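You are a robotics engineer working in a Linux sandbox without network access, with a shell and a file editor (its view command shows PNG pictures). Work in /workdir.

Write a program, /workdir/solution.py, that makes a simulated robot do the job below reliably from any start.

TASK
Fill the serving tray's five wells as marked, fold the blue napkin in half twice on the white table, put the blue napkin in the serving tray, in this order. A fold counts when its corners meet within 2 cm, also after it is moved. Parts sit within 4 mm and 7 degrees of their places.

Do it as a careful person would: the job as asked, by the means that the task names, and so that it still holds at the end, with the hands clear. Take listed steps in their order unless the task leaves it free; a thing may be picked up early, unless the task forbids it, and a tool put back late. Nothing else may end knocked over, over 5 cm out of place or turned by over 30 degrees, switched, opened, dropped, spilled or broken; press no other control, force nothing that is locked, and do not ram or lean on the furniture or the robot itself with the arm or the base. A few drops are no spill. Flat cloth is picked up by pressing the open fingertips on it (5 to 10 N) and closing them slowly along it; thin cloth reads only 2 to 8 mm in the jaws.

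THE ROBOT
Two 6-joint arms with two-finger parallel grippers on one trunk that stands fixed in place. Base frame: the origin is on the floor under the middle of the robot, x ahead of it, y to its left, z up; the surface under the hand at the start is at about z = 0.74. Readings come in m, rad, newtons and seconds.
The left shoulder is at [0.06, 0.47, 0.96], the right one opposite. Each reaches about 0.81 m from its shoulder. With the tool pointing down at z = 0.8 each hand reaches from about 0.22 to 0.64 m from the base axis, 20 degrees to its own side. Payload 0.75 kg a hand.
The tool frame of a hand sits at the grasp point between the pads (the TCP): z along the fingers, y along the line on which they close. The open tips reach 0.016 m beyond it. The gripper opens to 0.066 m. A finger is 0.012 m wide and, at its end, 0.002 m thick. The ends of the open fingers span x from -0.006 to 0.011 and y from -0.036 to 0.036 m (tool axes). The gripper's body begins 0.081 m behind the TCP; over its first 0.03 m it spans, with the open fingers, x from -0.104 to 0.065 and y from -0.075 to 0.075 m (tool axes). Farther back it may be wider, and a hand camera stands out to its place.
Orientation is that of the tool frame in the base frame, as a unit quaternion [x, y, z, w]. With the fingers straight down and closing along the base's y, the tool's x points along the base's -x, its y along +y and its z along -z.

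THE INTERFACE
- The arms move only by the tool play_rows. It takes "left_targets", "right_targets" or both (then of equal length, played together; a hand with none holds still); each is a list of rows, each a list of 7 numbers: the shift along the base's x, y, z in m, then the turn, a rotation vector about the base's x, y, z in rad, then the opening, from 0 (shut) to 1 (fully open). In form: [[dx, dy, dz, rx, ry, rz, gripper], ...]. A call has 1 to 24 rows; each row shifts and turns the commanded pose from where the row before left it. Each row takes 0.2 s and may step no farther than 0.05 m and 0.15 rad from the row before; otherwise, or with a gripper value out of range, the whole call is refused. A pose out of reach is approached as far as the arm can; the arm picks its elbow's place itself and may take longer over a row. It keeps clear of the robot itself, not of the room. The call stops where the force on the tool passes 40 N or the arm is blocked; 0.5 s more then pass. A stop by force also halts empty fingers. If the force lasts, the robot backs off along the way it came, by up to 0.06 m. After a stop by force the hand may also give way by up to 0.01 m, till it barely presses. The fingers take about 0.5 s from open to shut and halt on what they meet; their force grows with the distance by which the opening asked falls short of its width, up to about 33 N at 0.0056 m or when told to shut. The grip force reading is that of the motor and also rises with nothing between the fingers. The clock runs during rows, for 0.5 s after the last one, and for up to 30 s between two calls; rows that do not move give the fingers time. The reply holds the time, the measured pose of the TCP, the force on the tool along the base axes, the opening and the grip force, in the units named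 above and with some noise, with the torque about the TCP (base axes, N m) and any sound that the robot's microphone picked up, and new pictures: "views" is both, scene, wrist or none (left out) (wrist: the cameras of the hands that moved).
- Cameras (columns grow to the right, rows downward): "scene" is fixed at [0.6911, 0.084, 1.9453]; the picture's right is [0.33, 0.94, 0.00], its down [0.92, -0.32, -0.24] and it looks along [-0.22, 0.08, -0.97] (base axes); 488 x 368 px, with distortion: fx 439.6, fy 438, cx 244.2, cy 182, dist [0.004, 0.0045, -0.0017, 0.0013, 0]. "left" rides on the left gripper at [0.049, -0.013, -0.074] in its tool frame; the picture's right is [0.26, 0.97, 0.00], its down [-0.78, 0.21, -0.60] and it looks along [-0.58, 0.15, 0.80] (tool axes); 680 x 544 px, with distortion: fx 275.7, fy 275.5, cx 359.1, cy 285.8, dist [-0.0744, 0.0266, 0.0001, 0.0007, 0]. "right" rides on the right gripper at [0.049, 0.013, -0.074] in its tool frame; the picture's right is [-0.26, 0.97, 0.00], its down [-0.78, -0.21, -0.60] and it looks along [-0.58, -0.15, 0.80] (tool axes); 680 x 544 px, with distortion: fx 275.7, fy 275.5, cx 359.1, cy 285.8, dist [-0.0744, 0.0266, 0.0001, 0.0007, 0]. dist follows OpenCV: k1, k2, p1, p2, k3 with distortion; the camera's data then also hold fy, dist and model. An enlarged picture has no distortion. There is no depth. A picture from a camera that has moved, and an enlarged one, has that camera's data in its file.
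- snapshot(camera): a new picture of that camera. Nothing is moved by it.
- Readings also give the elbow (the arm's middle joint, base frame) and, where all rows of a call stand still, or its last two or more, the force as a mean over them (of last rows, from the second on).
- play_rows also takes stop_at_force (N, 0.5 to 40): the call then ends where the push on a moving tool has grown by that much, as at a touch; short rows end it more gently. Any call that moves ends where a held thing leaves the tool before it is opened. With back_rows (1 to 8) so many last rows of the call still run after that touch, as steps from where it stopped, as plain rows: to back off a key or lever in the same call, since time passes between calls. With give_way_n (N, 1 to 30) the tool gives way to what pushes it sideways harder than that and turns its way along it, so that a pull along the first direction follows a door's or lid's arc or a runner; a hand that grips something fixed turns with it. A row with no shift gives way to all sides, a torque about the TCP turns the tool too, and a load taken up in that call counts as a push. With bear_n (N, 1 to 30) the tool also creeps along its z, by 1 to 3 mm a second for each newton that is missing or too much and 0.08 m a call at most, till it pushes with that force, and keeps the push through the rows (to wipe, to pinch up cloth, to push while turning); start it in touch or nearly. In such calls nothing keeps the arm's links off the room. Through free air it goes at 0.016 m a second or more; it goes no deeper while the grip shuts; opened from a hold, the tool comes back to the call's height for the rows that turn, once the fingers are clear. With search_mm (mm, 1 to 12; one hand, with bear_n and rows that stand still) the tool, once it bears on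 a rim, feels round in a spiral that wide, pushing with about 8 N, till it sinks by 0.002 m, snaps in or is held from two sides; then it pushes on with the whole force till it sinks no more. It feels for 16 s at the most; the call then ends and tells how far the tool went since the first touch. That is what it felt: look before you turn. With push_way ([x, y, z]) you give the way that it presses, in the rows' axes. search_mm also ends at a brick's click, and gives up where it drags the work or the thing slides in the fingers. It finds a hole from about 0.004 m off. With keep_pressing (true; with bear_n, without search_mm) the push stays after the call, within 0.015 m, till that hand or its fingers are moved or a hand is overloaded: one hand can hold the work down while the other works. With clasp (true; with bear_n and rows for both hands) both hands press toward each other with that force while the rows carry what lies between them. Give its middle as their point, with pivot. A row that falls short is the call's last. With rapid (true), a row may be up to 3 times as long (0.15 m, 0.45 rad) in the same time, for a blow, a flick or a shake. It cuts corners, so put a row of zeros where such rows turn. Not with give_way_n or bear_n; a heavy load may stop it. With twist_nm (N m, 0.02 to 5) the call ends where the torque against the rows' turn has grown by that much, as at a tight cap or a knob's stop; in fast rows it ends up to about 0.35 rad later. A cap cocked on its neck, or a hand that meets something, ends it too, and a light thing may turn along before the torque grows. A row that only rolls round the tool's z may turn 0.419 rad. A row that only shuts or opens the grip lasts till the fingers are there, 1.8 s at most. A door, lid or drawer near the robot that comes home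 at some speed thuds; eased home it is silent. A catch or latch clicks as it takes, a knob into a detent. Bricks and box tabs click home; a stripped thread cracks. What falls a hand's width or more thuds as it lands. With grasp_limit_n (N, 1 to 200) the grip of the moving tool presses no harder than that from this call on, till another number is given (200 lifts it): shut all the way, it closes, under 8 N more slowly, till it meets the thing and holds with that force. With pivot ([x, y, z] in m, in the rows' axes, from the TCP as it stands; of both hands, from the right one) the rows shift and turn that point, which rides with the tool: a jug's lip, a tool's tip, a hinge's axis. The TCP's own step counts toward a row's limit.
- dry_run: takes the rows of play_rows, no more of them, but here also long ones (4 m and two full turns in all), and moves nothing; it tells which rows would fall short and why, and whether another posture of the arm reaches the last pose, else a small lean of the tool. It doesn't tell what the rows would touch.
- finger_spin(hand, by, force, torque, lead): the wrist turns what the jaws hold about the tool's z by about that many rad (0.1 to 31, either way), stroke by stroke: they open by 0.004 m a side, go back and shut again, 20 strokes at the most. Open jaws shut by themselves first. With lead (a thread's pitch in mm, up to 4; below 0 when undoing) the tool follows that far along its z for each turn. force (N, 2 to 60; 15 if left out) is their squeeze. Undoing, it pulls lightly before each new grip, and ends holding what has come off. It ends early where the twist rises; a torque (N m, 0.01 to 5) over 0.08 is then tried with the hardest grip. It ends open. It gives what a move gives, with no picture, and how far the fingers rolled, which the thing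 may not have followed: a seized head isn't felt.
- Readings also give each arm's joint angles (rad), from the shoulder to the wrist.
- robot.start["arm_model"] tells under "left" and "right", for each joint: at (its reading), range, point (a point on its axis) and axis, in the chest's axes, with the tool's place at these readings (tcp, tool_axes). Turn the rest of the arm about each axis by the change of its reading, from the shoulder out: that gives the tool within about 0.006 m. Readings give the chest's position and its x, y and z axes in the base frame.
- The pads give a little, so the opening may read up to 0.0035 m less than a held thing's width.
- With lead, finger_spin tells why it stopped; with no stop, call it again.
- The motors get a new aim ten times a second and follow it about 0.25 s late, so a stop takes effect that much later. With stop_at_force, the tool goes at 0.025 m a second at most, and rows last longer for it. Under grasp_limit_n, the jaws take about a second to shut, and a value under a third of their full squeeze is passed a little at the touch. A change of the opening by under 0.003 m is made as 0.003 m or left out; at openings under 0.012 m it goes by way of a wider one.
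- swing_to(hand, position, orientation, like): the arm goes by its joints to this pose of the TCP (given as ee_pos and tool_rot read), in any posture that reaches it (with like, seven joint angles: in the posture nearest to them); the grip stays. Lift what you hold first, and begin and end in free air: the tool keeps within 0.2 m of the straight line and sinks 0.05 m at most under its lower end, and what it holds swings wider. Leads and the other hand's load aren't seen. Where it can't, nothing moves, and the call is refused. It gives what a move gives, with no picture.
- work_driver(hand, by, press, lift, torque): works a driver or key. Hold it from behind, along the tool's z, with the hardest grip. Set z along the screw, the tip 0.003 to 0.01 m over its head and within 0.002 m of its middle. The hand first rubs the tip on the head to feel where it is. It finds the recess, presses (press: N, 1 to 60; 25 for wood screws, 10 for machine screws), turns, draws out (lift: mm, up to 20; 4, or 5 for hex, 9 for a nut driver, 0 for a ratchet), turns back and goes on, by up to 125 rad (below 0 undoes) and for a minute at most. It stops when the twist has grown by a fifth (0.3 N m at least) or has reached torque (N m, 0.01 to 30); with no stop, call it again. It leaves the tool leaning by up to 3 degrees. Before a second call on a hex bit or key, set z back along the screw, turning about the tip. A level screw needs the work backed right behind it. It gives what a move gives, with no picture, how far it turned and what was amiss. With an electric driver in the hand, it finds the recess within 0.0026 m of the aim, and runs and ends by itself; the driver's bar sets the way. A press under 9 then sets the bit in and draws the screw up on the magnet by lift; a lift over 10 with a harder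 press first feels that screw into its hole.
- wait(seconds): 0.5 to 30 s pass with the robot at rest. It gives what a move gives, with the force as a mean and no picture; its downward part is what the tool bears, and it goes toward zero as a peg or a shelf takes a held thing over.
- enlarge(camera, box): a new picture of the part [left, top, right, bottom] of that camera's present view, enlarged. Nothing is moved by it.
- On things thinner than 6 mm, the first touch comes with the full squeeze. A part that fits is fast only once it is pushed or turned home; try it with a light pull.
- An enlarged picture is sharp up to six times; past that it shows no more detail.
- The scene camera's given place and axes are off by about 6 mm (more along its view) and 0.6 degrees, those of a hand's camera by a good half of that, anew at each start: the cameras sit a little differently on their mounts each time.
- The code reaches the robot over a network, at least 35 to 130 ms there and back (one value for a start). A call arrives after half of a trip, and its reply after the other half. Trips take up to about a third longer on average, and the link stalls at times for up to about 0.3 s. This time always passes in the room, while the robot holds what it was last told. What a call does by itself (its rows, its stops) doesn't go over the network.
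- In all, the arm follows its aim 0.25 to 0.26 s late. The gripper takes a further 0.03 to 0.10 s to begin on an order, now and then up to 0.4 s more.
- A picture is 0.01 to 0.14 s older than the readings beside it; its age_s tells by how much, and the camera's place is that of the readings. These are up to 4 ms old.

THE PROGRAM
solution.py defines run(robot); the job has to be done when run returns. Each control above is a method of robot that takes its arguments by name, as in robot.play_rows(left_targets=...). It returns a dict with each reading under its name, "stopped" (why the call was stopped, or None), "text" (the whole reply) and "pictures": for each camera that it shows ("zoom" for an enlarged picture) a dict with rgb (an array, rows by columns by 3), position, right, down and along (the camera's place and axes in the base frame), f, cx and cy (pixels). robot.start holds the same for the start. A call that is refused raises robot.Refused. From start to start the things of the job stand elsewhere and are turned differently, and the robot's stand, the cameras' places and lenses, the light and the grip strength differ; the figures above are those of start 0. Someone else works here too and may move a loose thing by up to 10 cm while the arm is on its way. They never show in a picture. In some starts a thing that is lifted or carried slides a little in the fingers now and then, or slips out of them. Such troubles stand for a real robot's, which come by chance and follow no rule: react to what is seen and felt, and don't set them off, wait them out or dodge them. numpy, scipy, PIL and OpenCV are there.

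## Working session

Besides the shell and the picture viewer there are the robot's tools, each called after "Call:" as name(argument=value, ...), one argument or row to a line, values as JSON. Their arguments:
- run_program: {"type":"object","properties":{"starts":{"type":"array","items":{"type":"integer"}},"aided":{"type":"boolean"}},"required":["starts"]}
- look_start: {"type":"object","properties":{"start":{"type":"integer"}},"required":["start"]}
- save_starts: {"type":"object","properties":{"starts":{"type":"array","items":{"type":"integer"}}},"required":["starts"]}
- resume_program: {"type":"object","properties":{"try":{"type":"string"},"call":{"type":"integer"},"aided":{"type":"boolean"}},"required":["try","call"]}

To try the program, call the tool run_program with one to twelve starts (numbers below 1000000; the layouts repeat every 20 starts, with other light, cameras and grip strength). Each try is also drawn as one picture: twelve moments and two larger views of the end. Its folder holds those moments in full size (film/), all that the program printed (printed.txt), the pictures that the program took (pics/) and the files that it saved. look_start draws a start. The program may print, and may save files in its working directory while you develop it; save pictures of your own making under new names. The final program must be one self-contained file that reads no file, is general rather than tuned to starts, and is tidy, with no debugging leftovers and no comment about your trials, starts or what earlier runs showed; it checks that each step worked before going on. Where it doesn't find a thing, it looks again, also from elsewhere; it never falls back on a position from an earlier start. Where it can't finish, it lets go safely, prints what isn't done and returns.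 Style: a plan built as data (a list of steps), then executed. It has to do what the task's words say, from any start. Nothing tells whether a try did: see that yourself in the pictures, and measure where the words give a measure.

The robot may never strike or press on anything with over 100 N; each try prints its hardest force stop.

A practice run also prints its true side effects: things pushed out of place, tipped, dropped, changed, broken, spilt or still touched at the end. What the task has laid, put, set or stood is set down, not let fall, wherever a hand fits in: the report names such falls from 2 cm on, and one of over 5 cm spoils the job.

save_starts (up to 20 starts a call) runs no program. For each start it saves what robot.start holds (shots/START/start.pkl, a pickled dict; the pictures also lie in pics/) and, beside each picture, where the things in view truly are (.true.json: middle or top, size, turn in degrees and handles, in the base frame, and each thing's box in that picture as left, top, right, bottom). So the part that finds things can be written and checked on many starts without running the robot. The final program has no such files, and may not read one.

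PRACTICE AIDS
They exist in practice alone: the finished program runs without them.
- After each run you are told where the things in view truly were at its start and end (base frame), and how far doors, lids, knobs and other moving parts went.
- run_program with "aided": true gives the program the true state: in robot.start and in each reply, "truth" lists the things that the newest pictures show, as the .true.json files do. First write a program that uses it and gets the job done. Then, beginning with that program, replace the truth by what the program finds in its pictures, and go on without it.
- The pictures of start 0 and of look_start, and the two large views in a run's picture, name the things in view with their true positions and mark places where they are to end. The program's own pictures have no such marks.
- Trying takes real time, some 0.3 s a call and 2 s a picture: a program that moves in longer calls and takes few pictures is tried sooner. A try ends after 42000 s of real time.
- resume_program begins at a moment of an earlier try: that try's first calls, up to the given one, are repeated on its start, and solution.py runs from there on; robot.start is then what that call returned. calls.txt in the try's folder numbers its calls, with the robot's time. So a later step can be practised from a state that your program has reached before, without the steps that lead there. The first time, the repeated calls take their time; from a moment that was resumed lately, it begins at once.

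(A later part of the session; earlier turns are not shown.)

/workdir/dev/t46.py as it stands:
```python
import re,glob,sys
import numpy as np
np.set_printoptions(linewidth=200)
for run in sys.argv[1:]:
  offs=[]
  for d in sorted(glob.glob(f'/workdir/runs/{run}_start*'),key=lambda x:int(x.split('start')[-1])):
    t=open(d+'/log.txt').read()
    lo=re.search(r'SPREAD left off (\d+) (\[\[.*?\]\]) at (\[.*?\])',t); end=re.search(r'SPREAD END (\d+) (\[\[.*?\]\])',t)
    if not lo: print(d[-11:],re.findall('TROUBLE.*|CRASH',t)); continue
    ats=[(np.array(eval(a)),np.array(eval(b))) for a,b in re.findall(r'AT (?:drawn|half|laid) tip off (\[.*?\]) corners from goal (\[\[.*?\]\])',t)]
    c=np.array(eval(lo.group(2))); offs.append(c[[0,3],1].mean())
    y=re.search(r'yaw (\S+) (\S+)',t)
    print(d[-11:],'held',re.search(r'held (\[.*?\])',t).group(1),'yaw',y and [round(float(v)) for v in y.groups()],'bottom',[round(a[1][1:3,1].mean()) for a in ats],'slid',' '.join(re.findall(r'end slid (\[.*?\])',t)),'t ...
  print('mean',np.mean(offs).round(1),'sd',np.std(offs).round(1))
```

Call:
run_program(
  starts=[60,61,62,63,64,65,67,68,70,71,74,77],
  aided=true,
)

```text
start 60: the program ran to its end; ended at 126 s after 63 calls; force stops 0; side effects: none; picture: runs/045_start60/film.png
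truly, at the start (base frame, m): serving tray middle [0.568, 0.34, 0.756], turned 86.0 degrees; juice glass middle [0.585, 0.424, 0.786], turned 86.0 degrees; green dip pot middle [0.676, 0.372, 0.769], turned 86.0 degrees; yellow butter pot middle [0.668, 0.272, 0.767], turned 86.0 degrees; white salt shaker middle [0.571, 0.245, 0.773], turned 86.0 degrees; black pepper shaker middle [0.578, 0.329, 0.773], turned 86.0 degrees; blue napkin middle [0.445, -0.02, 0.74], its own corners [[0.261, 0.169, 0.741], [0.259, -0.194, 0.741], [0.62, -0.203, 0.741], [0.622, 0.161, 0.741]], 100% lying open; white table top [0.52, 0.13, 0.74], turned -90.0 degrees; serving tray top [0.61, 0.337, 0.746], turned 86.0 degrees
truly, at the end (base frame, m): serving tray middle [0.568, 0.34, 0.756], turned 86.0 degrees; juice glass middle [0.585, 0.424, 0.786], turned 86.0 degrees; green dip pot middle [0.676, 0.372, 0.769], turned 86.0 degrees; yellow butter pot middle [0.668, 0.272, 0.767], turned 86.0 degrees; white salt shaker middle [0.571, 0.245, 0.773], turned 86.0 degrees; black pepper shaker middle [0.578, 0.329, 0.773], turned 86.0 degrees; blue napkin middle [0.454, -0.005, 0.744], its own corners [[0.548, -0.088, 0.743], [0.547, -0.079, 0.741], [0.546, -0.082, 0.741], [0.538, -0.089, 0.742]], 26% lying open; white table top [0.52, 0.13, 0.74], turned -90.0 degrees; serving tray top [0.61, 0.337, 0.746], turned 86.0 degrees; yellow screw cap middle [0.28, -0.493, 0.757], turned 0.0 degrees; blue screw cap middle [0.28, -0.558, 0.757], turned 0.0 degrees; red screw cap middle [0.28, -0.428, 0.757], turned 0.0 degrees; white dripper middle [0.355, -0.501, 0.76], turned 0.0 degrees; green screw cap middle [0.28, -0.623, 0.757], turned 0.0 degrees; white dripper middle [0.355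, -0.549, 0.76], turned 0.0 degrees; white dripper middle [0.355, -0.453, 0.76], turned 0.0 degrees

start 61: the program ran to its end; ended at 123 s after 63 calls; force stops 0; side effects: none; picture: runs/045_start61/film.png
truly, at the start (base frame, m): serving tray middle [0.503, 0.396, 0.756], turned -98.0 degrees; juice glass middle [0.481, 0.313, 0.786], turned -98.0 degrees; green dip pot middle [0.393, 0.371, 0.769], turned -98.0 degrees; yellow butter pot middle [0.407, 0.47, 0.767], turned -98.0 degrees; white salt shaker middle [0.506, 0.492, 0.773], turned -98.0 degrees; black pepper shaker middle [0.494, 0.407, 0.773], turned -98.0 degrees; blue napkin middle [0.485, -0.081, 0.74], its own corners [[0.329, 0.131, 0.741], [0.28, -0.227, 0.741], [0.633, -0.286, 0.741], [0.685, 0.074, 0.741]], 100% lying open; white table top [0.52, 0.13, 0.74], turned -90.0 degrees; serving tray top [0.462, 0.402, 0.746], turned -98.0 degrees
truly, at the end (base frame, m): serving tray middle [0.503, 0.396, 0.756], turned -98.0 degrees; juice glass middle [0.481, 0.313, 0.786], turned -98.0 degrees; green dip pot middle [0.393, 0.371, 0.769], turned -98.0 degrees; yellow butter pot middle [0.407, 0.47, 0.767], turned -98.0 degrees; white salt shaker middle [0.506, 0.492, 0.773], turned -98.0 degrees; black pepper shaker middle [0.494, 0.407, 0.773], turned -98.0 degrees; blue napkin middle [0.442, -0.009, 0.744], its own corners [[0.557, -0.075, 0.741], [0.545, -0.05, 0.741], [0.548, -0.054, 0.742], [0.545, -0.082, 0.741]], 27% lying open; white table top [0.52, 0.13, 0.74], turned -90.0 degrees; serving tray top [0.462, 0.402, 0.746], turned -98.0 degrees; yellow screw cap middle [0.28, -0.493, 0.757], turned 0.0 degrees; blue screw cap middle [0.28,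 -0.558, 0.757], turned 0.0 degrees; red screw cap middle [0.28, -0.428, 0.757], turned 0.0 degrees; white dripper middle [0.355, -0.501, 0.76], turned 0.0 degrees; white dripper middle [0.355, -0.549, 0.76], turned 0.0 degrees; white dripper middle [0.355, -0.453, 0.76], turned 0.0 degrees; green screw cap middle [0.28, -0.623, 0.757], turned 0.0 degrees

start 62: the program ran to its end; ended at 137 s after 69 calls; force stops 0; side effects: none; picture: runs/045_start62/film.png
truly, at the start (base frame, m): serving tray middle [0.565, 0.343, 0.756], turned -88.0 degrees; juice glass middle [0.557, 0.258, 0.786], turned -88.0 degrees; green dip pot middle [0.461, 0.3, 0.769], turned -88.0 degrees; yellow butter pot middle [0.458, 0.4, 0.767], turned -88.0 degrees; white salt shaker middle [0.552, 0.438, 0.773], turned -88.0 degrees; black pepper shaker middle [0.554, 0.353, 0.773], turned -88.0 degrees; blue napkin middle [0.442, -0.074, 0.74], its own corners [[0.27, 0.125, 0.741], [0.247, -0.237, 0.741], [0.606, -0.266, 0.741], [0.628, 0.096, 0.741]], 100% lying open; white table top [0.52, 0.13, 0.74], turned -90.0 degrees; serving tray top [0.523, 0.342, 0.746], turned -88.0 degrees
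truly, at the end (base frame, m): serving tray middle [0.565, 0.343, 0.756], turned -88.0 degrees; juice glass middle [0.557, 0.258, 0.786], turned -88.0 degrees; green dip pot middle [0.461, 0.3, 0.769], turned -88.0 degrees; yellow butter pot middle [0.458, 0.4, 0.767], turned -88.0 degrees; white salt shaker middle [0.552, 0.438, 0.773], turned -88.0 degrees; black pepper shaker middle [0.554, 0.353, 0.773], turned -88.0 degrees; blue napkin middle [0.455, -0.017, 0.744], its own corners [[0.572, -0.085, 0.741], [0.561, -0.049, 0.741], [0.562, -0.054, 0.741], [0.56, -0.093, 0.741]], 28% lying open; white table top [0.52, 0.13, 0.74], turned -90.0 degrees; serving tray top [0.523, 0.342, 0.746], turned -88.0 degrees; yellow screw cap middle [0.28, -0.493, 0.757], turned 0.0 degrees; blue screw cap middle [0.28, -0.558, 0.757], turned 0.0 degrees; red screw cap middle [0.28, -0.428, 0.757], turned 0.0 degrees; white dripper middle [0.355, -0.501, 0.76], turned 0.0 degrees; white dripper middle [0.355, -0.549, 0.76], turned 0.0 degrees; white dripper middle [0.355, -0.453, 0.76], turned 0.0 degrees; green screw cap middle [0.28, -0.623, 0.757], turned 0.0 degrees

start 63: the program ran to its end; ended at 125 s after 63 calls; force stops 0; side effects: none; picture: runs/045_start63/film.png
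truly, at the start (base frame, m): serving tray middle [0.558, 0.372, 0.756], turned -77.0 degrees; juice glass middle [0.567, 0.287, 0.786], turned -77.0 degrees; green dip pot middle [0.464, 0.31, 0.769], turned -77.0 degrees; yellow butter pot middle [0.442, 0.408, 0.767], turned -77.0 degrees; white salt shaker middle [0.527, 0.463, 0.773], turned -77.0 degrees; black pepper shaker middle [0.546, 0.38, 0.773], turned -77.0 degrees; blue napkin middle [0.495, -0.02, 0.74], its own corners [[0.311, 0.169, 0.741], [0.309, -0.194, 0.741], [0.67, -0.203, 0.741], [0.672, 0.161, 0.741]], 100% lying open; white table top [0.57, 0.13, 0.74], turned -90.0 degrees; serving tray top [0.517, 0.363, 0.746], turned -77.0 degrees
truly, at the end (base frame, m): serving tray middle [0.558, 0.372, 0.756], turned -77.0 degrees; juice glass middle [0.567, 0.287, 0.786], turned -77.0 degrees; green dip pot middle [0.464, 0.31, 0.769], turned -77.0 degrees; yellow butter pot middle [0.442, 0.408, 0.767], turned -77.0 degrees; white salt shaker middle [0.527, 0.463, 0.773], turned -77.0 degrees; black pepper shaker middle [0.546, 0.38, 0.773], turned -77.0 degrees; blue napkin middle [0.463, 0.002, 0.744], its own corners [[0.568, -0.072, 0.742], [0.559, -0.066, 0.741], [0.56, -0.068, 0.742], [0.557, -0.074, 0.742]], 26% lying open; white table top [0.57, 0.13, 0.74], turned -90.0 degrees; serving tray top [0.517, 0.363, 0.746], turned -77.0 degrees; yellow screw cap middle [0.33, -0.493, 0.757], turned 0.0 degrees; red screw cap middle [0.33, -0.428, 0.757], turned 0.0 degrees; blue screw cap middle [0.33, -0.558, 0.757], turned 0.0 degrees; white dripper middle [0.405, -0.453, 0.76], turned 0.0 degrees; white dripper middle [0.405, -0.501, 0.76], turned 0.0 degrees; green screw cap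 middle [0.33, -0.623, 0.757], turned 0.0 degrees; white dripper middle [0.405, -0.549, 0.76], turned 0.0 degrees

start 64: the program ran to its end; ended at 147 s after 74 calls; force stops 0; side effects: none; picture: runs/045_start64/film.png
truly, at the start (base frame, m): serving tray middle [0.465, 0.354, 0.756], turned -94.0 degrees; juice glass middle [0.45, 0.27, 0.786], turned -94.0 degrees; green dip pot middle [0.358, 0.321, 0.769], turned -94.0 degrees; yellow butter pot middle [0.364, 0.421, 0.767], turned -94.0 degrees; white salt shaker middle [0.461, 0.45, 0.773], turned -94.0 degrees; black pepper shaker middle [0.456, 0.365, 0.773], turned -94.0 degrees; blue napkin middle [0.477, -0.009, 0.74], its own corners [[0.269, 0.152, 0.741], [0.318, -0.206, 0.741], [0.675, -0.165, 0.741], [0.626, 0.194, 0.741]], 100% lying open; white table top [0.57, 0.13, 0.74], turned -90.0 degrees; serving tray top [0.424, 0.357, 0.746], turned -94.0 degrees
truly, at the end (base frame, m): serving tray middle [0.465, 0.354, 0.756], turned -94.0 degrees; juice glass middle [0.45, 0.27, 0.786], turned -94.0 degrees; green dip pot middle [0.358, 0.321, 0.769], turned -94.0 degrees; yellow butter pot middle [0.364, 0.421, 0.767], turned -94.0 degrees; white salt shaker middle [0.461, 0.45, 0.773], turned -94.0 degrees; black pepper shaker middle [0.456, 0.365, 0.773], turned -94.0 degrees; blue napkin middle [0.453, 0.003, 0.744], its own corners [[0.555, -0.075, 0.741], [0.548, -0.066, 0.741], [0.547, -0.07, 0.741], [0.541, -0.077, 0.742]], 26% lying open; white table top [0.57, 0.13, 0.74], turned -90.0 degrees; serving tray top [0.424, 0.357, 0.746], turned -94.0 degrees; yellow screw cap middle [0.33, -0.493, 0.757], turned 0.0 degrees; blue screw cap middle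 [0.33, -0.558, 0.757], turned 0.0 degrees; red screw cap middle [0.33, -0.428, 0.757], turned 0.0 degrees; green screw cap middle [0.33, -0.623, 0.757], turned 0.0 degrees; white dripper middle [0.405, -0.501, 0.76], turned 0.0 degrees; white dripper middle [0.405, -0.453, 0.76], turned 0.0 degrees; white dripper middle [0.405, -0.549, 0.76], turned 0.0 degrees

start 65: the program ran to its end; ended at 124 s after 63 calls; force stops 0; side effects: none; picture: runs/045_start65/film.png
truly, at the start (base frame, m): serving tray middle [0.476, 0.392, 0.756], turned 81.0 degrees; juice glass middle [0.499, 0.475, 0.786], turned 81.0 degrees; green dip pot middle [0.586, 0.416, 0.769], turned 81.0 degrees; yellow butter pot middle [0.57, 0.317, 0.767], turned 81.0 degrees; white salt shaker middle [0.471, 0.297, 0.773], turned 81.0 degrees; black pepper shaker middle [0.484, 0.381, 0.773], turned 81.0 degrees; blue napkin middle [0.479, -0.053, 0.74], its own corners [[0.296, 0.136, 0.741], [0.293, -0.227, 0.741], [0.653, -0.236, 0.741], [0.656, 0.127, 0.741]], 100% lying open; white table top [0.57, 0.13, 0.74], turned -90.0 degrees; serving tray top [0.517, 0.386, 0.746], turned 81.0 degrees
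truly, at the end (base frame, m): serving tray middle [0.476, 0.392, 0.756], turned 81.0 degrees; juice glass middle [0.499, 0.475, 0.786], turned 81.0 degrees; green dip pot middle [0.586, 0.416, 0.769], turned 81.0 degrees; yellow butter pot middle [0.57, 0.317, 0.767], turned 81.0 degrees; white salt shaker middle [0.471, 0.297, 0.773], turned 81.0 degrees; black pepper shaker middle [0.484, 0.381, 0.773], turned 81.0 degrees; blue napkin middle [0.446, -0.01, 0.744], its own corners [[0.564, -0.051, 0.742], [0.561, -0.037, 0.741], [0.562, -0.04, 0.742], [0.556, -0.057, 0.742]], 26% lying open; white table top [0.57, 0.13, 0.74], turned -90.0 degrees; serving tray top [0.517, 0.386, 0.746], turned 81.0 degrees; yellow screw cap middle [0.33, -0.493, 0.757], turned 0.0 degrees; blue screw cap middle [0.33, -0.558, 0.757], turned 0.0 degrees; red screw cap middle [0.33, -0.428, 0.757], turned 0.0 degrees; green screw cap middle [0.33, -0.623, 0.757], turned 0.0 degrees; white dripper middle [0.405, -0.501, 0.76], turned 0.0 degrees; white dripper middle [0.405, -0.549, 0.76], turned 0.0 degrees; dripper stand middle [0.405, -0.525, 0.748], turned -90.0 degrees

start 67: the program ran to its end; ended at 123 s after 63 calls; force stops 0; side effects: none; picture: runs/045_start67/film.png
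truly, at the start (base frame, m): serving tray middle [0.461, 0.385, 0.756], turned 177.0 degrees; juice glass middle [0.377, 0.399, 0.786], turned 177.0 degrees; green dip pot middle [0.427, 0.492, 0.769], turned 177.0 degrees; yellow butter pot middle [0.526, 0.487, 0.767], turned 177.0 degrees; white salt shaker middle [0.557, 0.39, 0.773], turned 177.0 degrees; black pepper shaker middle [0.472, 0.394, 0.773], turned 177.0 degrees; blue napkin middle [0.481, -0.078, 0.74], its own corners [[0.306, 0.119, 0.741], [0.288, -0.244, 0.741], [0.647, -0.268, 0.741], [0.665, 0.094, 0.741]], 100% lying open; white table top [0.57, 0.13, 0.74], turned -90.0 degrees; serving tray top [0.463, 0.426, 0.746], turned 177.0 degrees
truly, at the end (base frame, m): serving tray middle [0.461, 0.385, 0.756], turned 177.0 degrees; juice glass middle [0.377, 0.399, 0.786], turned 177.0 degrees; green dip pot middle [0.427, 0.492, 0.769], turned 177.0 degrees; yellow butter pot middle [0.526, 0.487, 0.767], turned 177.0 degrees; white salt shaker middle [0.557, 0.39, 0.773], turned 177.0 degrees; black pepper shaker middle [0.472, 0.394, 0.773], turned 177.0 degrees; blue napkin middle [0.457, 0.002, 0.744], its own corners [[0.56, -0.073, 0.742], [0.555, -0.063, 0.741], [0.555, -0.066, 0.742], [0.551, -0.075, 0.742]], 26% lying open; white table top [0.57, 0.13, 0.74], turned -90.0 degrees; serving tray top [0.463, 0.426, 0.746], turned 177.0 degrees; yellow screw cap middle [0.33, -0.493, 0.757], turned 0.0 degrees; red screw cap middle [0.33, -0.428, 0.757], turned 0.0 degrees; blue screw cap middle [0.33, -0.558, 0.757], turned 0.0 degrees; green screw cap middle [0.33, -0.623, 0.757], turned 0.0 degrees; white dripper middle [0.405, -0.501, 0.76], turned 0.0 degrees; white dripper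 middle [0.405, -0.453, 0.76], turned 0.0 degrees; white dripper middle [0.405, -0.549, 0.76], turned 0.0 degrees

start 68: the program ran to its end; ended at 140 s after 69 calls; force stops 0; side effects: none; picture: runs/045_start68/film.png
truly, at the start (base frame, m): serving tray middle [0.453, 0.354, 0.756], turned -94.0 degrees; juice glass middle [0.437, 0.27, 0.786], turned -94.0 degrees; green dip pot middle [0.346, 0.321, 0.769], turned -94.0 degrees; yellow butter pot middle [0.352, 0.421, 0.767], turned -94.0 degrees; white salt shaker middle [0.449, 0.45, 0.773], turned -94.0 degrees; black pepper shaker middle [0.444, 0.365, 0.773], turned -94.0 degrees; blue napkin middle [0.424, -0.084, 0.74], its own corners [[0.265, 0.126, 0.741], [0.219, -0.234, 0.741], [0.575, -0.287, 0.741], [0.621, 0.074, 0.741]], 100% lying open; white table top [0.52, 0.08, 0.74], turned -90.0 degrees; serving tray top [0.412, 0.357, 0.746], turned -94.0 degrees
truly, at the end (base frame, m): serving tray middle [0.453, 0.354, 0.756], turned -94.0 degrees; juice glass middle [0.437, 0.27, 0.786], turned -94.0 degrees; green dip pot middle [0.346, 0.321, 0.769], turned -94.0 degrees; yellow butter pot middle [0.352, 0.421, 0.767], turned -94.0 degrees; white salt shaker middle [0.449, 0.45, 0.773], turned -94.0 degrees; black pepper shaker middle [0.444, 0.365, 0.773], turned -94.0 degrees; blue napkin middle [0.439, -0.015, 0.744], its own corners [[0.549, -0.089, 0.741], [0.544, -0.059, 0.741], [0.545, -0.062, 0.742], [0.538, -0.094, 0.741]], 27% lying open; white table top [0.52, 0.08, 0.74], turned -90.0 degrees; serving tray top [0.412, 0.357, 0.746], turned -94.0 degrees; yellow screw cap middle [0.28, -0.543, 0.757], turned 0.0 degrees; red screw cap middle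 [0.28, -0.478, 0.757], turned 0.0 degrees; blue screw cap middle [0.28, -0.608, 0.757], turned 0.0 degrees; white dripper middle [0.355, -0.503, 0.76], turned 0.0 degrees; white dripper middle [0.355, -0.551, 0.76], turned 0.0 degrees; white dripper middle [0.355, -0.599, 0.76], turned 0.0 degrees; dripper stand middle [0.355, -0.575, 0.748], turned -90.0 degrees

start 70: the program ran to its end; ended at 135 s after 69 calls; force stops 0; side effects: none; picture: runs/045_start70/film.png
truly, at the start (base frame, m): serving tray middle [0.608, 0.373, 0.756], turned -12.0 degrees; juice glass middle [0.69, 0.347, 0.786], turned -12.0 degrees; green dip pot middle [0.627, 0.263, 0.769], turned -12.0 degrees; yellow butter pot middle [0.529, 0.283, 0.767], turned -12.0 degrees; white salt shaker middle [0.513, 0.383, 0.773], turned -12.0 degrees; black pepper shaker middle [0.597, 0.366, 0.773], turned -12.0 degrees; blue napkin middle [0.506, -0.069, 0.74], its own corners [[0.336, 0.132, 0.741], [0.309, -0.229, 0.741], [0.667, -0.263, 0.741], [0.695, 0.099, 0.741]], 100% lying open; white table top [0.57, 0.13, 0.74], turned -90.0 degrees; serving tray top [0.6, 0.333, 0.746], turned -12.0 degrees
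truly, at the end (base frame, m): serving tray middle [0.608, 0.373, 0.756], turned -12.0 degrees; juice glass middle [0.69, 0.347, 0.786], turned -12.0 degrees; green dip pot middle [0.627, 0.263, 0.769], turned -12.0 degrees; yellow butter pot middle [0.529, 0.283, 0.767], turned -12.0 degrees; white salt shaker middle [0.513, 0.383, 0.773], turned -12.0 degrees; black pepper shaker middle [0.597, 0.366, 0.773], turned -12.0 degrees; blue napkin middle [0.432, -0.035, 0.744], its own corners [[0.56, -0.072, 0.741], [0.543, -0.046, 0.741], [0.545, -0.05, 0.741], [0.549, -0.083, 0.741]], 28% lying open; white table top [0.57, 0.13, 0.74], turned -90.0 degrees; serving tray top [0.6, 0.333, 0.746], turned -12.0 degrees; yellow screw cap middle [0.33, -0.493, 0.757], turned 0.0 degrees; blue screw cap middle [0.33, -0.558, 0.757], turned 0.0 degrees; red screw cap middle [0.33, -0.428, 0.757], turned 0.0 degrees; green screw cap middle [0.33, -0.623, 0.757], turned 0.0 degrees; white dripper middle [0.405, -0.501, 0.76], turned 0.0 degrees; white dripper middle [0.405, -0.549, 0.76], turned 0.0 degrees; white dripper middle [0.405, -0.453, 0.76], turned 0.0 degrees

start 71: the program ran to its end; ended at 131 s after 66 calls; force stops 0; side effects: none; picture: runs/045_start71/film.png
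truly, at the start (base frame, m): serving tray middle [0.527, 0.384, 0.756], turned 85.0 degrees; juice glass middle [0.544, 0.468, 0.786], turned 85.0 degrees; green dip pot middle [0.635, 0.415, 0.769], turned 85.0 degrees; yellow butter pot middle [0.627, 0.316, 0.767], turned 85.0 degrees; white salt shaker middle [0.529, 0.289, 0.773], turned 85.0 degrees; black pepper shaker middle [0.536, 0.373, 0.773], turned 85.0 degrees; blue napkin middle [0.467, -0.003, 0.74], its own corners [[0.259, 0.158, 0.741], [0.308, -0.202, 0.741], [0.665, -0.159, 0.741], [0.616, 0.201, 0.741]], 100% lying open; white table top [0.52, 0.18, 0.74], turned -90.0 degrees; serving tray top [0.569, 0.381, 0.746], turned 85.0 degrees; red screw cap middle [0.28, -0.378, 0.757], turned 0.0 degrees
truly, at the end (base frame, m): serving tray middle [0.527, 0.384, 0.756], turned 85.0 degrees; juice glass middle [0.544, 0.468, 0.786], turned 85.0 degrees; green dip pot middle [0.635, 0.415, 0.769], turned 85.0 degrees; yellow butter pot middle [0.627, 0.316, 0.767], turned 85.0 degrees; white salt shaker middle [0.529, 0.289, 0.773], turned 85.0 degrees; black pepper shaker middle [0.536, 0.373, 0.773], turned 85.0 degrees; blue napkin middle [0.44, -0.01, 0.744], its own corners [[0.558, -0.06, 0.741], [0.552, -0.039, 0.741], [0.553, -0.044, 0.741], [0.551, -0.063, 0.741]], 27% lying open; white table top [0.52, 0.18, 0.74], turned -90.0 degrees; serving tray top [0.569, 0.381, 0.746], turned 85.0 degrees; blue screw cap middle [0.28, -0.508, 0.757], turned 0.0 degrees; yellow screw cap middle [0.28, -0.443, 0.757], turned 0.0 degrees; green screw cap middle [0.28, -0.573, 0.757], turned 0.0 degrees; white dripper middle [0.355, -0.499, 0.76], turned 0.0 degrees; white dripper middle [0.355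, -0.451, 0.76], turned 0.0 degrees; red screw cap middle [0.28, -0.378, 0.757], turned 0.0 degrees; white dripper middle [0.355, -0.547, 0.76], turned 0.0 degrees

start 74: the program ran to its end; ended at 124 s after 63 calls; force stops 0; side effects: none; picture: runs/045_start74/film.png
truly, at the start (base frame, m): serving tray middle [0.528, 0.38, 0.756], turned -174.0 degrees; juice glass middle [0.442, 0.38, 0.786], turned -174.0 degrees; green dip pot middle [0.476, 0.48, 0.769], turned -174.0 degrees; yellow butter pot middle [0.576, 0.491, 0.767], turned -174.0 degrees; white salt shaker middle [0.621, 0.4, 0.773], turned -174.0 degrees; black pepper shaker middle [0.537, 0.391, 0.773], turned -174.0 degrees; blue napkin middle [0.434, -0.046, 0.74], its own corners [[0.232, 0.123, 0.741], [0.268, -0.239, 0.741], [0.627, -0.209, 0.741], [0.59, 0.152, 0.741]], 100% lying open; white table top [0.52, 0.13, 0.74], turned -90.0 degrees; serving tray top [0.523, 0.421, 0.746], turned -174.0 degrees
truly, at the end (base frame, m): serving tray middle [0.528, 0.38, 0.756], turned -174.0 degrees; juice glass middle [0.442, 0.38, 0.786], turned -174.0 degrees; green dip pot middle [0.476, 0.48, 0.769], turned -174.0 degrees; yellow butter pot middle [0.576, 0.491, 0.767], turned -174.0 degrees; white salt shaker middle [0.621, 0.4, 0.773], turned -174.0 degrees; black pepper shaker middle [0.537, 0.391, 0.773], turned -174.0 degrees; blue napkin middle [0.452, -0.005, 0.744], its own corners [[0.554, -0.081, 0.741], [0.549, -0.071, 0.741], [0.548, -0.075, 0.741], [0.543, -0.084, 0.742]], 26% lying open; white table top [0.52, 0.13, 0.74], turned -90.0 degrees; serving tray top [0.523, 0.421, 0.746], turned -174.0 degrees; yellow screw cap middle [0.28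, -0.493, 0.757], turned 0.0 degrees; red screw cap middle [0.28, -0.428, 0.757], turned 0.0 degrees; blue screw cap middle [0.28, -0.558, 0.757], turned 0.0 degrees; white dripper middle [0.355, -0.501, 0.76], turned 0.0 degrees; white dripper middle [0.355, -0.453, 0.76], turned 0.0 degrees; white dripper middle [0.355, -0.549, 0.76], turned 0.0 degrees; dripper stand middle [0.355, -0.525, 0.748], turned -90.0 degrees

start 77: the program ran to its end; ended at 147 s after 74 calls; force stops 0; side effects: none; picture: runs/045_start77/film.png
truly, at the start (base frame, m): serving tray middle [0.561, 0.351, 0.756], turned 78.0 degrees; juice glass middle [0.588, 0.432, 0.786], turned 78.0 degrees; green dip pot middle [0.672, 0.369, 0.769], turned 78.0 degrees; yellow butter pot middle [0.652, 0.271, 0.767], turned 78.0 degrees; white salt shaker middle [0.552, 0.256, 0.773], turned 78.0 degrees; black pepper shaker middle [0.569, 0.339, 0.773], turned 78.0 degrees; blue napkin middle [0.495, -0.02, 0.74], its own corners [[0.311, 0.169, 0.741], [0.309, -0.194, 0.741], [0.67, -0.203, 0.741], [0.672, 0.161, 0.741]], 100% lying open; white table top [0.57, 0.13, 0.74], turned -90.0 degrees; serving tray top [0.602, 0.343, 0.746], turned 78.0 degrees
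truly, at the end (base frame, m): serving tray middle [0.561, 0.351, 0.756], turned 78.0 degrees; juice glass middle [0.588, 0.432, 0.786], turned 78.0 degrees; green dip pot middle [0.672, 0.369, 0.769], turned 78.0 degrees; yellow butter pot middle [0.652, 0.271, 0.767], turned 78.0 degrees; white salt shaker middle [0.552, 0.256, 0.773], turned 78.0 degrees; black pepper shaker middle [0.569, 0.339, 0.773], turned 78.0 degrees; blue napkin middle [0.448, -0.021, 0.744], its own corners [[0.571, -0.071, 0.741], [0.557, -0.047, 0.741], [0.558, -0.052, 0.741], [0.558, -0.082, 0.741]], 27% lying open; white table top [0.57, 0.13, 0.74], turned -90.0 degrees; serving tray top [0.602, 0.343, 0.746], turned 78.0 degrees; yellow screw cap middle [0.33, -0.493, 0.757], turned 0.0 degrees; blue screw cap middle [0.33, -0.558, 0.757], turned 0.0 degrees; red screw cap middle [0.33, -0.428, 0.757], turned 0.0 degrees; green screw cap middle [0.33, -0.623, 0.757], turned 0.0 degrees; white dripper middle [0.405, -0.501, 0.76], turned 0.0 degrees; white dripper middle [0.405, -0.549, 0.76], turned 0.0 degrees; dripper stand middle [0.405, -0.525, 0.748], turned -90.0 degrees
```

```bash
cd /workdir && python3 dev/t46.py 045
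```

```text
045_start60 held [47, 29, -7] yaw [4, 1] bottom [2, 2, 2, 4, -2] slid [-1, -2] tip [-53  56  15] x [ 1 -9] off [-8 -8] 14 top 0.765 
045_start61 held [44, 30, -12] yaw [6, 1] bottom [4, 11, 12, 6, 5] slid [-2, 5] tip [-48  55  15] x [ 6 -8] off [-25 -29] 32 top 0.761 
045_start62 held [44, 29, -8] yaw [8, 2] bottom [2, 10, 12, 6, 6] slid [-5, 4] tip [-49  56  14] x [  1 -12] off [-35 -40] 44 top 0.766 
045_start63 held [44, 29, -8] yaw [6, 1] bottom [0, 0, 0, 3, 2] slid [-1, -2] tip [-45  56  16] x [ 8 -3] off [-6 -7] 11 top 0.767 
045_start64 held [44, 27, -10] yaw [5, 1] bottom [2, 2, 2, 4, 2] slid [-1, -2] tip [-49  56  15] x [ 7 -7] off [-8 -9] 14 top 0.766 
045_start65 held [44, 31, -10] yaw [7, 0] bottom [2, 8, 10, 6, 7] slid [-3, 4] tip [-49  56  15] x [ 0 -9] off [-13 -17] 21 top 0.767 
045_start67 held [42, 28, -8] yaw [6, 1] bottom [0, 1, 1, 3, 2] slid [-1, -2] tip [-46  56  15] x [ 4 -5] off [ -9 -10] 13 top 0.766 
045_start68 held [46, 31, -9] yaw [9, 1] bottom [2, 9, 10, 4, 1] slid [-4, 4] tip [-51  57  13] x [ -3 -15] off [-29 -31] 36 top 0.762 
045_start70 held [41, 32, -12] yaw [7, 1] bottom [4, 12, 12, 6, 4] slid [-3, 4] tip [-44  56  17] x [10 -3] off [-27 -36] 38 top 0.77 
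045_start71 held [44, 30, -11] yaw [7, 1] bottom [2, 8, 8, 4, 8] slid [-2, 3] tip [-47  56  15] x [ 2 -5] off [-19 -21] 24 top 0.77 
045_start74 held [45, 29, -10] yaw [4, 1] bottom [1, 1, 1, 3, 3] slid [-1, -2] tip [-48  57  15] x [ 5 -6] off [ -8 -11] 15 top 0.767 
045_start77 held [46, 29, -11] yaw [4, 1] bottom [3, 10, 10, 6, 4] slid [-3, 3] tip [-49  57  14] x [10 -5] off [-24 -32] 35 top 0.764 
mean -19.2 sd 10.6
```

```bash
cd /workdir && for s in 63 62 70 74; do echo == $s; sed -n '/test lift/,/SPREAD left off/p' runs/045_start$s/log.txt | grep -v hands | cut -c1-200; done
```

```text
== 63
    test lift 1.5
[45] t=93.3 (608) | r [360.2 -23.  796.5] e[ 3.8 -8.6 -8.1] F[-0. -2. -5.] w1.5 | l [462.8   8.1 799.3] e[-0.4  1.  -1.5] F[ 8. -6. -6.] w1.9 
[46] t=96.0 (630) | r [358.1 105.6 940.5] e[ 2.  -7.4 -3.7] F[ -6. -16.  -2.] w1.5 | l [462.7 133.5 939.4] e[-0.7  0.4 -1.4] F[ 9. -4. -2.] w1.9 
AT drawn tip off [-58, 221, 188] corners from goal [[-8, 247, 196], [-3, 2, 1], [-1, -1, 2], [-19, 240, 204]] top 0.946 w 1.9
    yaw 5.811906902044226 1.0017468502429827
[49] t=98.1 (649) | r [369.7  57.4 917.1] e[ 3.5 -2.6 -5.3] F[ 5. 13. -2.] w1.5 | l [473.6  95.1 905.8] e[-1.8  0.  -1. ] F[-8.  5.  1.] w1.9 
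AT half tip off [-50, 182, 154] corners from goal [[-7, 216, 157], [-3, 2, 1], [-1, -1, 2], [-14, 204, 170]] top 0.912 w 1.9
[50] t=100.2 (664) | r [378.2 -45.9 842.8] e[ 1.8 -6.7 -4.8] F[ 5.  8. -3.] w1.5 | l [483.3  11.6 837.4] e[-0.7  1.  -1.4] F[-7.  6.  2.] w1.9 
AT half tip off [-49, 98, 86] corners from goal [[-7, 131, 92], [-3, 2, 1], [-1, -1, 2], [-12, 118, 102]] top 0.844 w 1.9
    end slid [-1, -2]
[52] t=102.4 (680) | r [383.6 -77.8 804.4] e[ 3.6 -4.  -0.3] F[-0.  1.  3.] w1.5 | l [488.4 -29.6 800.7] e[-0.4  1.1  0. ] F[-9.  8.  4.] w1.9 
AT half tip off [-48, 58, 49] corners from goal [[-5, 90, 55], [-3, 4, 1], [-1, 2, 2], [-13, 79, 65]] top 0.807 w 1.9
[53] t=104.2 (696) | r [380.  -64.9 768.1] e[ 1.1 -1.1 -0.5] F[-3. -5.  5.] w1.5 | l [491.5 -30.7 768. ] e[2.7 0.  3.2] F[-7.  6.  4.] w1.9 
AT laid tip off [-45, 56, 16] corners from goal [[1, 82, 27], [-3, 3, 1], [-1, 2, 2], [-9, 75, 33]] top 0.774 w 1.9
[54] t=105.7 (709) | r [392.2 -84.1 764.8] e[-1.  -2.7 -4.5] F[ 4.  7. -6.] w44.3 
    NAPKIN opened [[552, 11, 767], [558, -67, 741], [560, -68, 742], [542, 5, 770]] 0.772 0.25 d03 d12 d01 d23 d02 d13 12 2 82 80 83 79
[55] t=107.5 (722) | r [395.6 -87.6 842.9] e[ 1.9 -5.7 -6.5] F[-1.  0. -4.] w44.3 
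[56] t=111.0 (741) | r [ 244.5 -508.8  997.9] e[ 4.6 -9.1 -2.1] F[-2.  1. -4.] w44.3 
[57] t=112.4 (753) | l [493.5 -46.6 780.5] e[-1.7 -0.6 -2.6] F[-10.   9.   4.] w45.6 
    NAPKIN opened [[549, 7, 752], [559, -66, 741], [560, -68, 742], [557, -74, 743]] 0.768 0.26 d03 d12 d01 d23 d02 d13 82 2 74 7 76 8
[58] t=115.0 (765) | l [498.7 -91.4 858.1] e[-0.8 -0.7 -4.9] F[-0.  0. -6.] w45.6 
SPREAD left off 11 [[8, -6, 2], [0, 1, 1], [0, -1, 2], [-3, -7, 2]] at [550, -89] top 0.767 0.26
== 62
    test lift 2.0
[51] t=105.5 (650) | r [368.    0.8 796.5] e[  5.  -13.5  -7.8] F[-0. -2. -5.] w2.0 | l [471.   37.9 796.2] e[ 0.1  0.9 -4.6] F[ 8. -5. -7.] w2.0 
[52] t=108.2 (669) | r [367.2 121.6 939.1] e[  4.6 -10.5  -4.7] F[ -6. -17.  -1.] w2.0 | l [473.3 152.5 938.5] e[ 2.1  0.3 -2.3] F[ 8. -5. -3.] w2.0 
AT drawn tip off [-45, 219, 187] corners from goal [[4, 246, 194], [1, 5, 1], [0, 0, 1], [-7, 237, 204]] top 0.944 w 2.0
    yaw 7.711014043178739 1.826747894496885
[55] t=110.2 (684) | r [368.5  72.4 918.5] e[ 2.8 -3.4 -3.7] F[ 4. 14. -2.] w2.0 | l [474.4 114.8 905.6] e[-0.3 -0.  -1.2] F[2. 0. 4.] w2.0 
AT half tip off [-48, 182, 154] corners from goal [[-4, 215, 161], [3, 13, 1], [2, 8, 1], [-13, 204, 171]] top 0.912 w 2.0
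[56] t=112.3 (700) | r [382.3 -30.2 843.5] e[ 3.4 -7.  -3.7] F[ 5.  9. -5.] w2.0 | l [483.2  28.9 836.4] e[-2.9 -1.8 -2.4] F[-9.  6.  2.] w2.0 
AT half tip off [-51, 95, 85] corners from goal [[-9, 128, 92], [3, 15, 1], [2, 9, 1], [-17, 117, 102]] top 0.843 w 2.0
    end slid [-5, 4]
[58] t=114.3 (714) | r [384.6 -74.8 803.2] e[ 2.3 -4.5 -1. ] F[1. 2. 2.] w2.0 | l [481.9 -10.9 800.9] e[-2.  -1.1  0. ] F[-8.  8.  4.] w2.0 
AT half tip off [-50, 56, 49] corners from goal [[-13, 92, 52], [5, 8, 1], [4, 3, 1], [-17, 80, 65]] top 0.807 w 2.0
[59] t=116.0 (727) | r [384.  -64.5 767.3] e[ 4.2 -4.1 -1. ] F[-4. -4.  5.] w2.0 | l [483.1 -10.4 765.5] e[-0.9 -0.6  0.7] F[-7.  4.  5.] w2.0 
AT laid tip off [-49, 56, 14] corners from goal [[-5, 87, 22], [5, 8, 1], [4, 3, 1], [-15, 77, 32]] top 0.772 w 2.0
[60] t=117.5 (740) | r [397.4 -79.9 764.3] e[-2.  -0.2 -4.1] F[ 2.  6. -4.] w43.8 
    NAPKIN opened [[529, 23, 761], [560, -50, 741], [561, -55, 741], [523, 11, 772]] 0.772 0.24 d03 d12 d01 d23 d02 d13 17 5 82 82 87 78
[61] t=119.5 (755) | r [401.3 -85.9 840.1] e[ 1.9 -5.7 -8.3] F[ 1. -0. -3.] w43.8 
[62] t=123.1 (782) | r [ 246.8 -509.5  994.8] e[ 7.1 -9.1 -5. ] F[-2.  2. -4.] w43.8 
[63] t=124.5 (792) | l [492.2 -22.6 781.8] e[ 2.2  2.1 -0.6] F[-8.  8.  5.] w45.8 
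    NAPKIN opened [[532, 20, 764], [561, -49, 741], [561, -54, 741], [527, 6, 761]] 0.77 0.24 d03 d12 d01 d23 d02 d13 15 5 78 72 83 68
[64] t=127.0 (807) | l [501.4 -68.1 857.9] e[ 0.4  0.4 -4.5] F[ 0.  1. -5.] w45.8 
SPREAD left off 44 [[1, -35, 1], [0, 3, 1], [0, -3, 1], [-12, -40, 1]] at [556, -54] top 0.766 0.28
== 70
    test lift 1.5
[51] t=105.0 (610) | r [364.3  35.  796.5] e[  6.8 -10.2  -7.3] F[ 0. -1. -5.] w1.5 | l [470.1  65.3 798.1] e[ 1.   0.8 -2.8] F[ 7. -5. -6.] w1.9 
[52] t=107.5 (630) | r [364.3 128.6 942. ] e[ 6.9 -9.  -1.9] F[ -6. -15.  -1.] w1.5 | l [467.5 152.9 939.7] e[-1.6 -1.5 -1.1] F[ 9. -4. -3.] w1.9 
AT drawn tip off [-37, 218, 188] corners from goal [[6, 245, 198], [0, 6, 1], [-1, 1, 1], [-2, 234, 203]] top 0.945 w 1.9
    yaw 6.907459439543569 1.1708428424608992
[55] t=109.3 (644) | r [351.4  72.2 916.1] e[ 1.6 -4.8 -5.8] F[ 4. 11. -3.] w1.5 | l [461.9 117.4 906.5] e[-1.   3.1 -0.4] F[2. 0. 3.] w1.9 
AT half tip off [-46, 184, 155] corners from goal [[-5, 216, 164], [2, 14, 1], [2, 9, 1], [-11, 205, 169]] top 0.911 w 1.9
[56] t=111.4 (658) | r [367.  -27.6 841.6] e[ 5.1 -5.3 -5.3] F[ 4.  8. -3.] w1.5 | l [473.4  30.4 838.6] e[ 0.2  0.3 -0.2] F[-8.  7.  2.] w1.9 
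AT half tip off [-45, 96, 87] corners from goal [[-5, 129, 96], [3, 15, 1], [2, 10, 1], [-11, 117, 102]] top 0.842 w 1.9
    end slid [-3, 4]
[58] t=113.3 (673) | r [367.7 -73.2 803. ] e[ 3.  -5.6 -0.9] F[0. 2. 2.] w1.5 | l [472.3 -10.  799.1] e[ 0.9 -0.9 -1.7] F[-8.  7.  4.] w1.9 
AT half tip off [-45, 55, 48] corners from goal [[-8, 92, 51], [4, 8, 1], [3, 3, 1], [-10, 78, 58]] top 0.802 w 1.9
[59] t=115.2 (690) | r [364.6 -62.  768.6] e[ 2.  -4.2  0.7] F[-2. -4.  6.] w1.5 | l [472.7  -8.7 768.1] e[1.2 0.6 3.2] F[-1.  1.  3.] w1.9 
AT laid tip off [-44, 56, 17] corners from goal [[-5, 92, 20], [4, 7, 1], [3, 2, 1], [-8, 78, 30]] top 0.771 w 1.9
[60] t=116.6 (702) | r [379.1 -79.6 765. ] e[-0.4 -1.2 -4.4] F[4. 6. 0.] w44.5 
    NAPKIN opened [[499, 17, 757], [541, -48, 741], [543, -53, 741], [505, 2, 766]] 0.771 0.24 d03 d12 d01 d23 d02 d13 18 5 79 71 84 66
[61] t=118.4 (714) | r [383.3 -86.7 842.2] e[ 4.  -8.2 -6.9] F[-0.  1. -3.] w44.5 
[62] t=121.9 (736) | r [ 243.6 -510.7  991.3] e[  3.4 -10.4  -8.4] F[-4.  3. -4.] w44.5 
[63] t=123.3 (747) | l [476.8 -22.6 783.2] e[-1.2  1.3 -1.6] F[-8.  8.  5.] w46.0 
    NAPKIN opened [[500, 18, 764], [543, -46, 741], [545, -51, 741], [501, 3, 767]] 0.772 0.25 d03 d12 d01 d23 d02 d13 15 5 80 74 86 70
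[64] t=125.9 (764) | l [489.2 -66.7 858.8] e[ 1.6  1.  -5.9] F[ 0.  0. -5.] w46.0 
SPREAD left off 38 [[10, -27, 1], [-1, 2, 1], [1, -2, 1], [-3, -36, 1]] at [546, -37] top 0.77 0.28
== 74
    test lift 2.1
[45] t=92.5 (612) | r [344.  -11.8 797.2] e[ 4.9 -9.6 -6.1] F[ 1.  1. -5.] w2.1 | l [444.7  22.  799.9] e[-0.7  0.8 -1. ] F[ 7. -5. -6.] w2.1 
[46] t=95.2 (633) | r [343.6 107.6 942. ] e[ 4.5 -7.  -1.6] F[ -5. -15.  -2.] w2.1 | l [444.8 134.3 938.9] e[-0.8 -1.1 -2. ] F[ 8. -4. -2.] w2.1 
AT drawn tip off [-56, 226, 187] corners from goal [[-23, 272, 184], [2, 3, 1], [0, -1, 1], [-24, 258, 187]] top 0.944 w 2.1
    yaw 4.151205283293232 1.1349259276612689
[49] t=97.2 (649) | r [348.7  54.2 917. ] e[ 4.  -3.9 -4.6] F[ 4. 12. -2.] w2.1 | l [453.8  93.8 907.1] e[-0.5  3.5  0.2] F[-7.  5.  2.] w2.1 
AT half tip off [-49, 185, 155] corners from goal [[-13, 228, 150], [2, 3, 1], [0, -1, 1], [-15, 217, 158]] top 0.911 w 2.1
[50] t=99.5 (664) | r [354.9 -50.3 842. ] e[ 3.  -8.4 -4.4] F[ 4.  8. -5.] w2.1 | l [459.1   5.1 837.9] e[-1.4 -0.4 -0.9] F[-8.  7.  2.] w2.1 
AT half tip off [-50, 96, 86] corners from goal [[-13, 137, 84], [2, 3, 1], [0, -1, 1], [-16, 125, 91]] top 0.842 w 2.1
    end slid [-1, -2]
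[52] t=101.5 (679) | r [356.8 -80.1 801.8] e[ 1.7 -1.9 -1.4] F[0. 1. 2.] w2.1 | l [464.9 -35.  801.2] e[0.7 1.3 0.4] F[-10.   9.   4.] w2.1 
AT half tip off [-48, 58, 50] corners from goal [[-6, 95, 50], [2, 5, 1], [0, 1, 1], [-12, 85, 56]] top 0.805 w 2.1
[53] t=103.2 (696) | r [357.4 -70.  768.9] e[ 2.7 -2.   1.4] F[-3. -5.  4.] w2.1 | l [465.1 -36.2 766.5] e[ 0.9 -0.   1.6] F[-7.  6.  6.] w2.1 
AT laid tip off [-48, 57, 15] corners from goal [[1, 84, 26], [2, 5, 1], [0, 1, 1], [-9, 69, 36]] top 0.776 w 2.1
[54] t=104.6 (711) | r [368.8 -92.  764.8] e[-0.9 -2.7 -4.1] F[ 3.  7. -6.] w44.3 
    NAPKIN opened [[539, 5, 764], [547, -71, 741], [546, -76, 741], [530, -10, 775]] 0.775 0.25 d03 d12 d01 d23 d02 d13 21 5 80 76 84 72
[55] t=106.6 (727) | r [373.  -94.7 843.1] e[ 3.9 -5.8 -5.7] F[ 0.  1. -4.] w44.1 
[56] t=110.1 (747) | r [ 243.2 -507.6  995.5] e[ 3.1 -7.  -4.5] F[ 1.  1. -3.] w44.1 
[57] t=111.5 (758) | l [468.1 -51.8 781.9] e[-0.3  0.9 -1.5] F[-9.  8.  3.] w46.2 
    NAPKIN opened [[533, 3, 746], [549, -71, 741], [548, -75, 741], [528, -9, 765]] 0.772 0.26 d03 d12 d01 d23 d02 d13 23 4 76 73 80 70
[58] t=114.2 (769) | l [472.6 -97.3 864.2] e[1.6 0.4 0.9] F[10. -8. -5.] w46.2 
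SPREAD left off 15 [[5, -8, 1], [1, 2, 1], [-1, -2, 1], [-6, -11, 2]] at [526, -95] top 0.767 0.26
```

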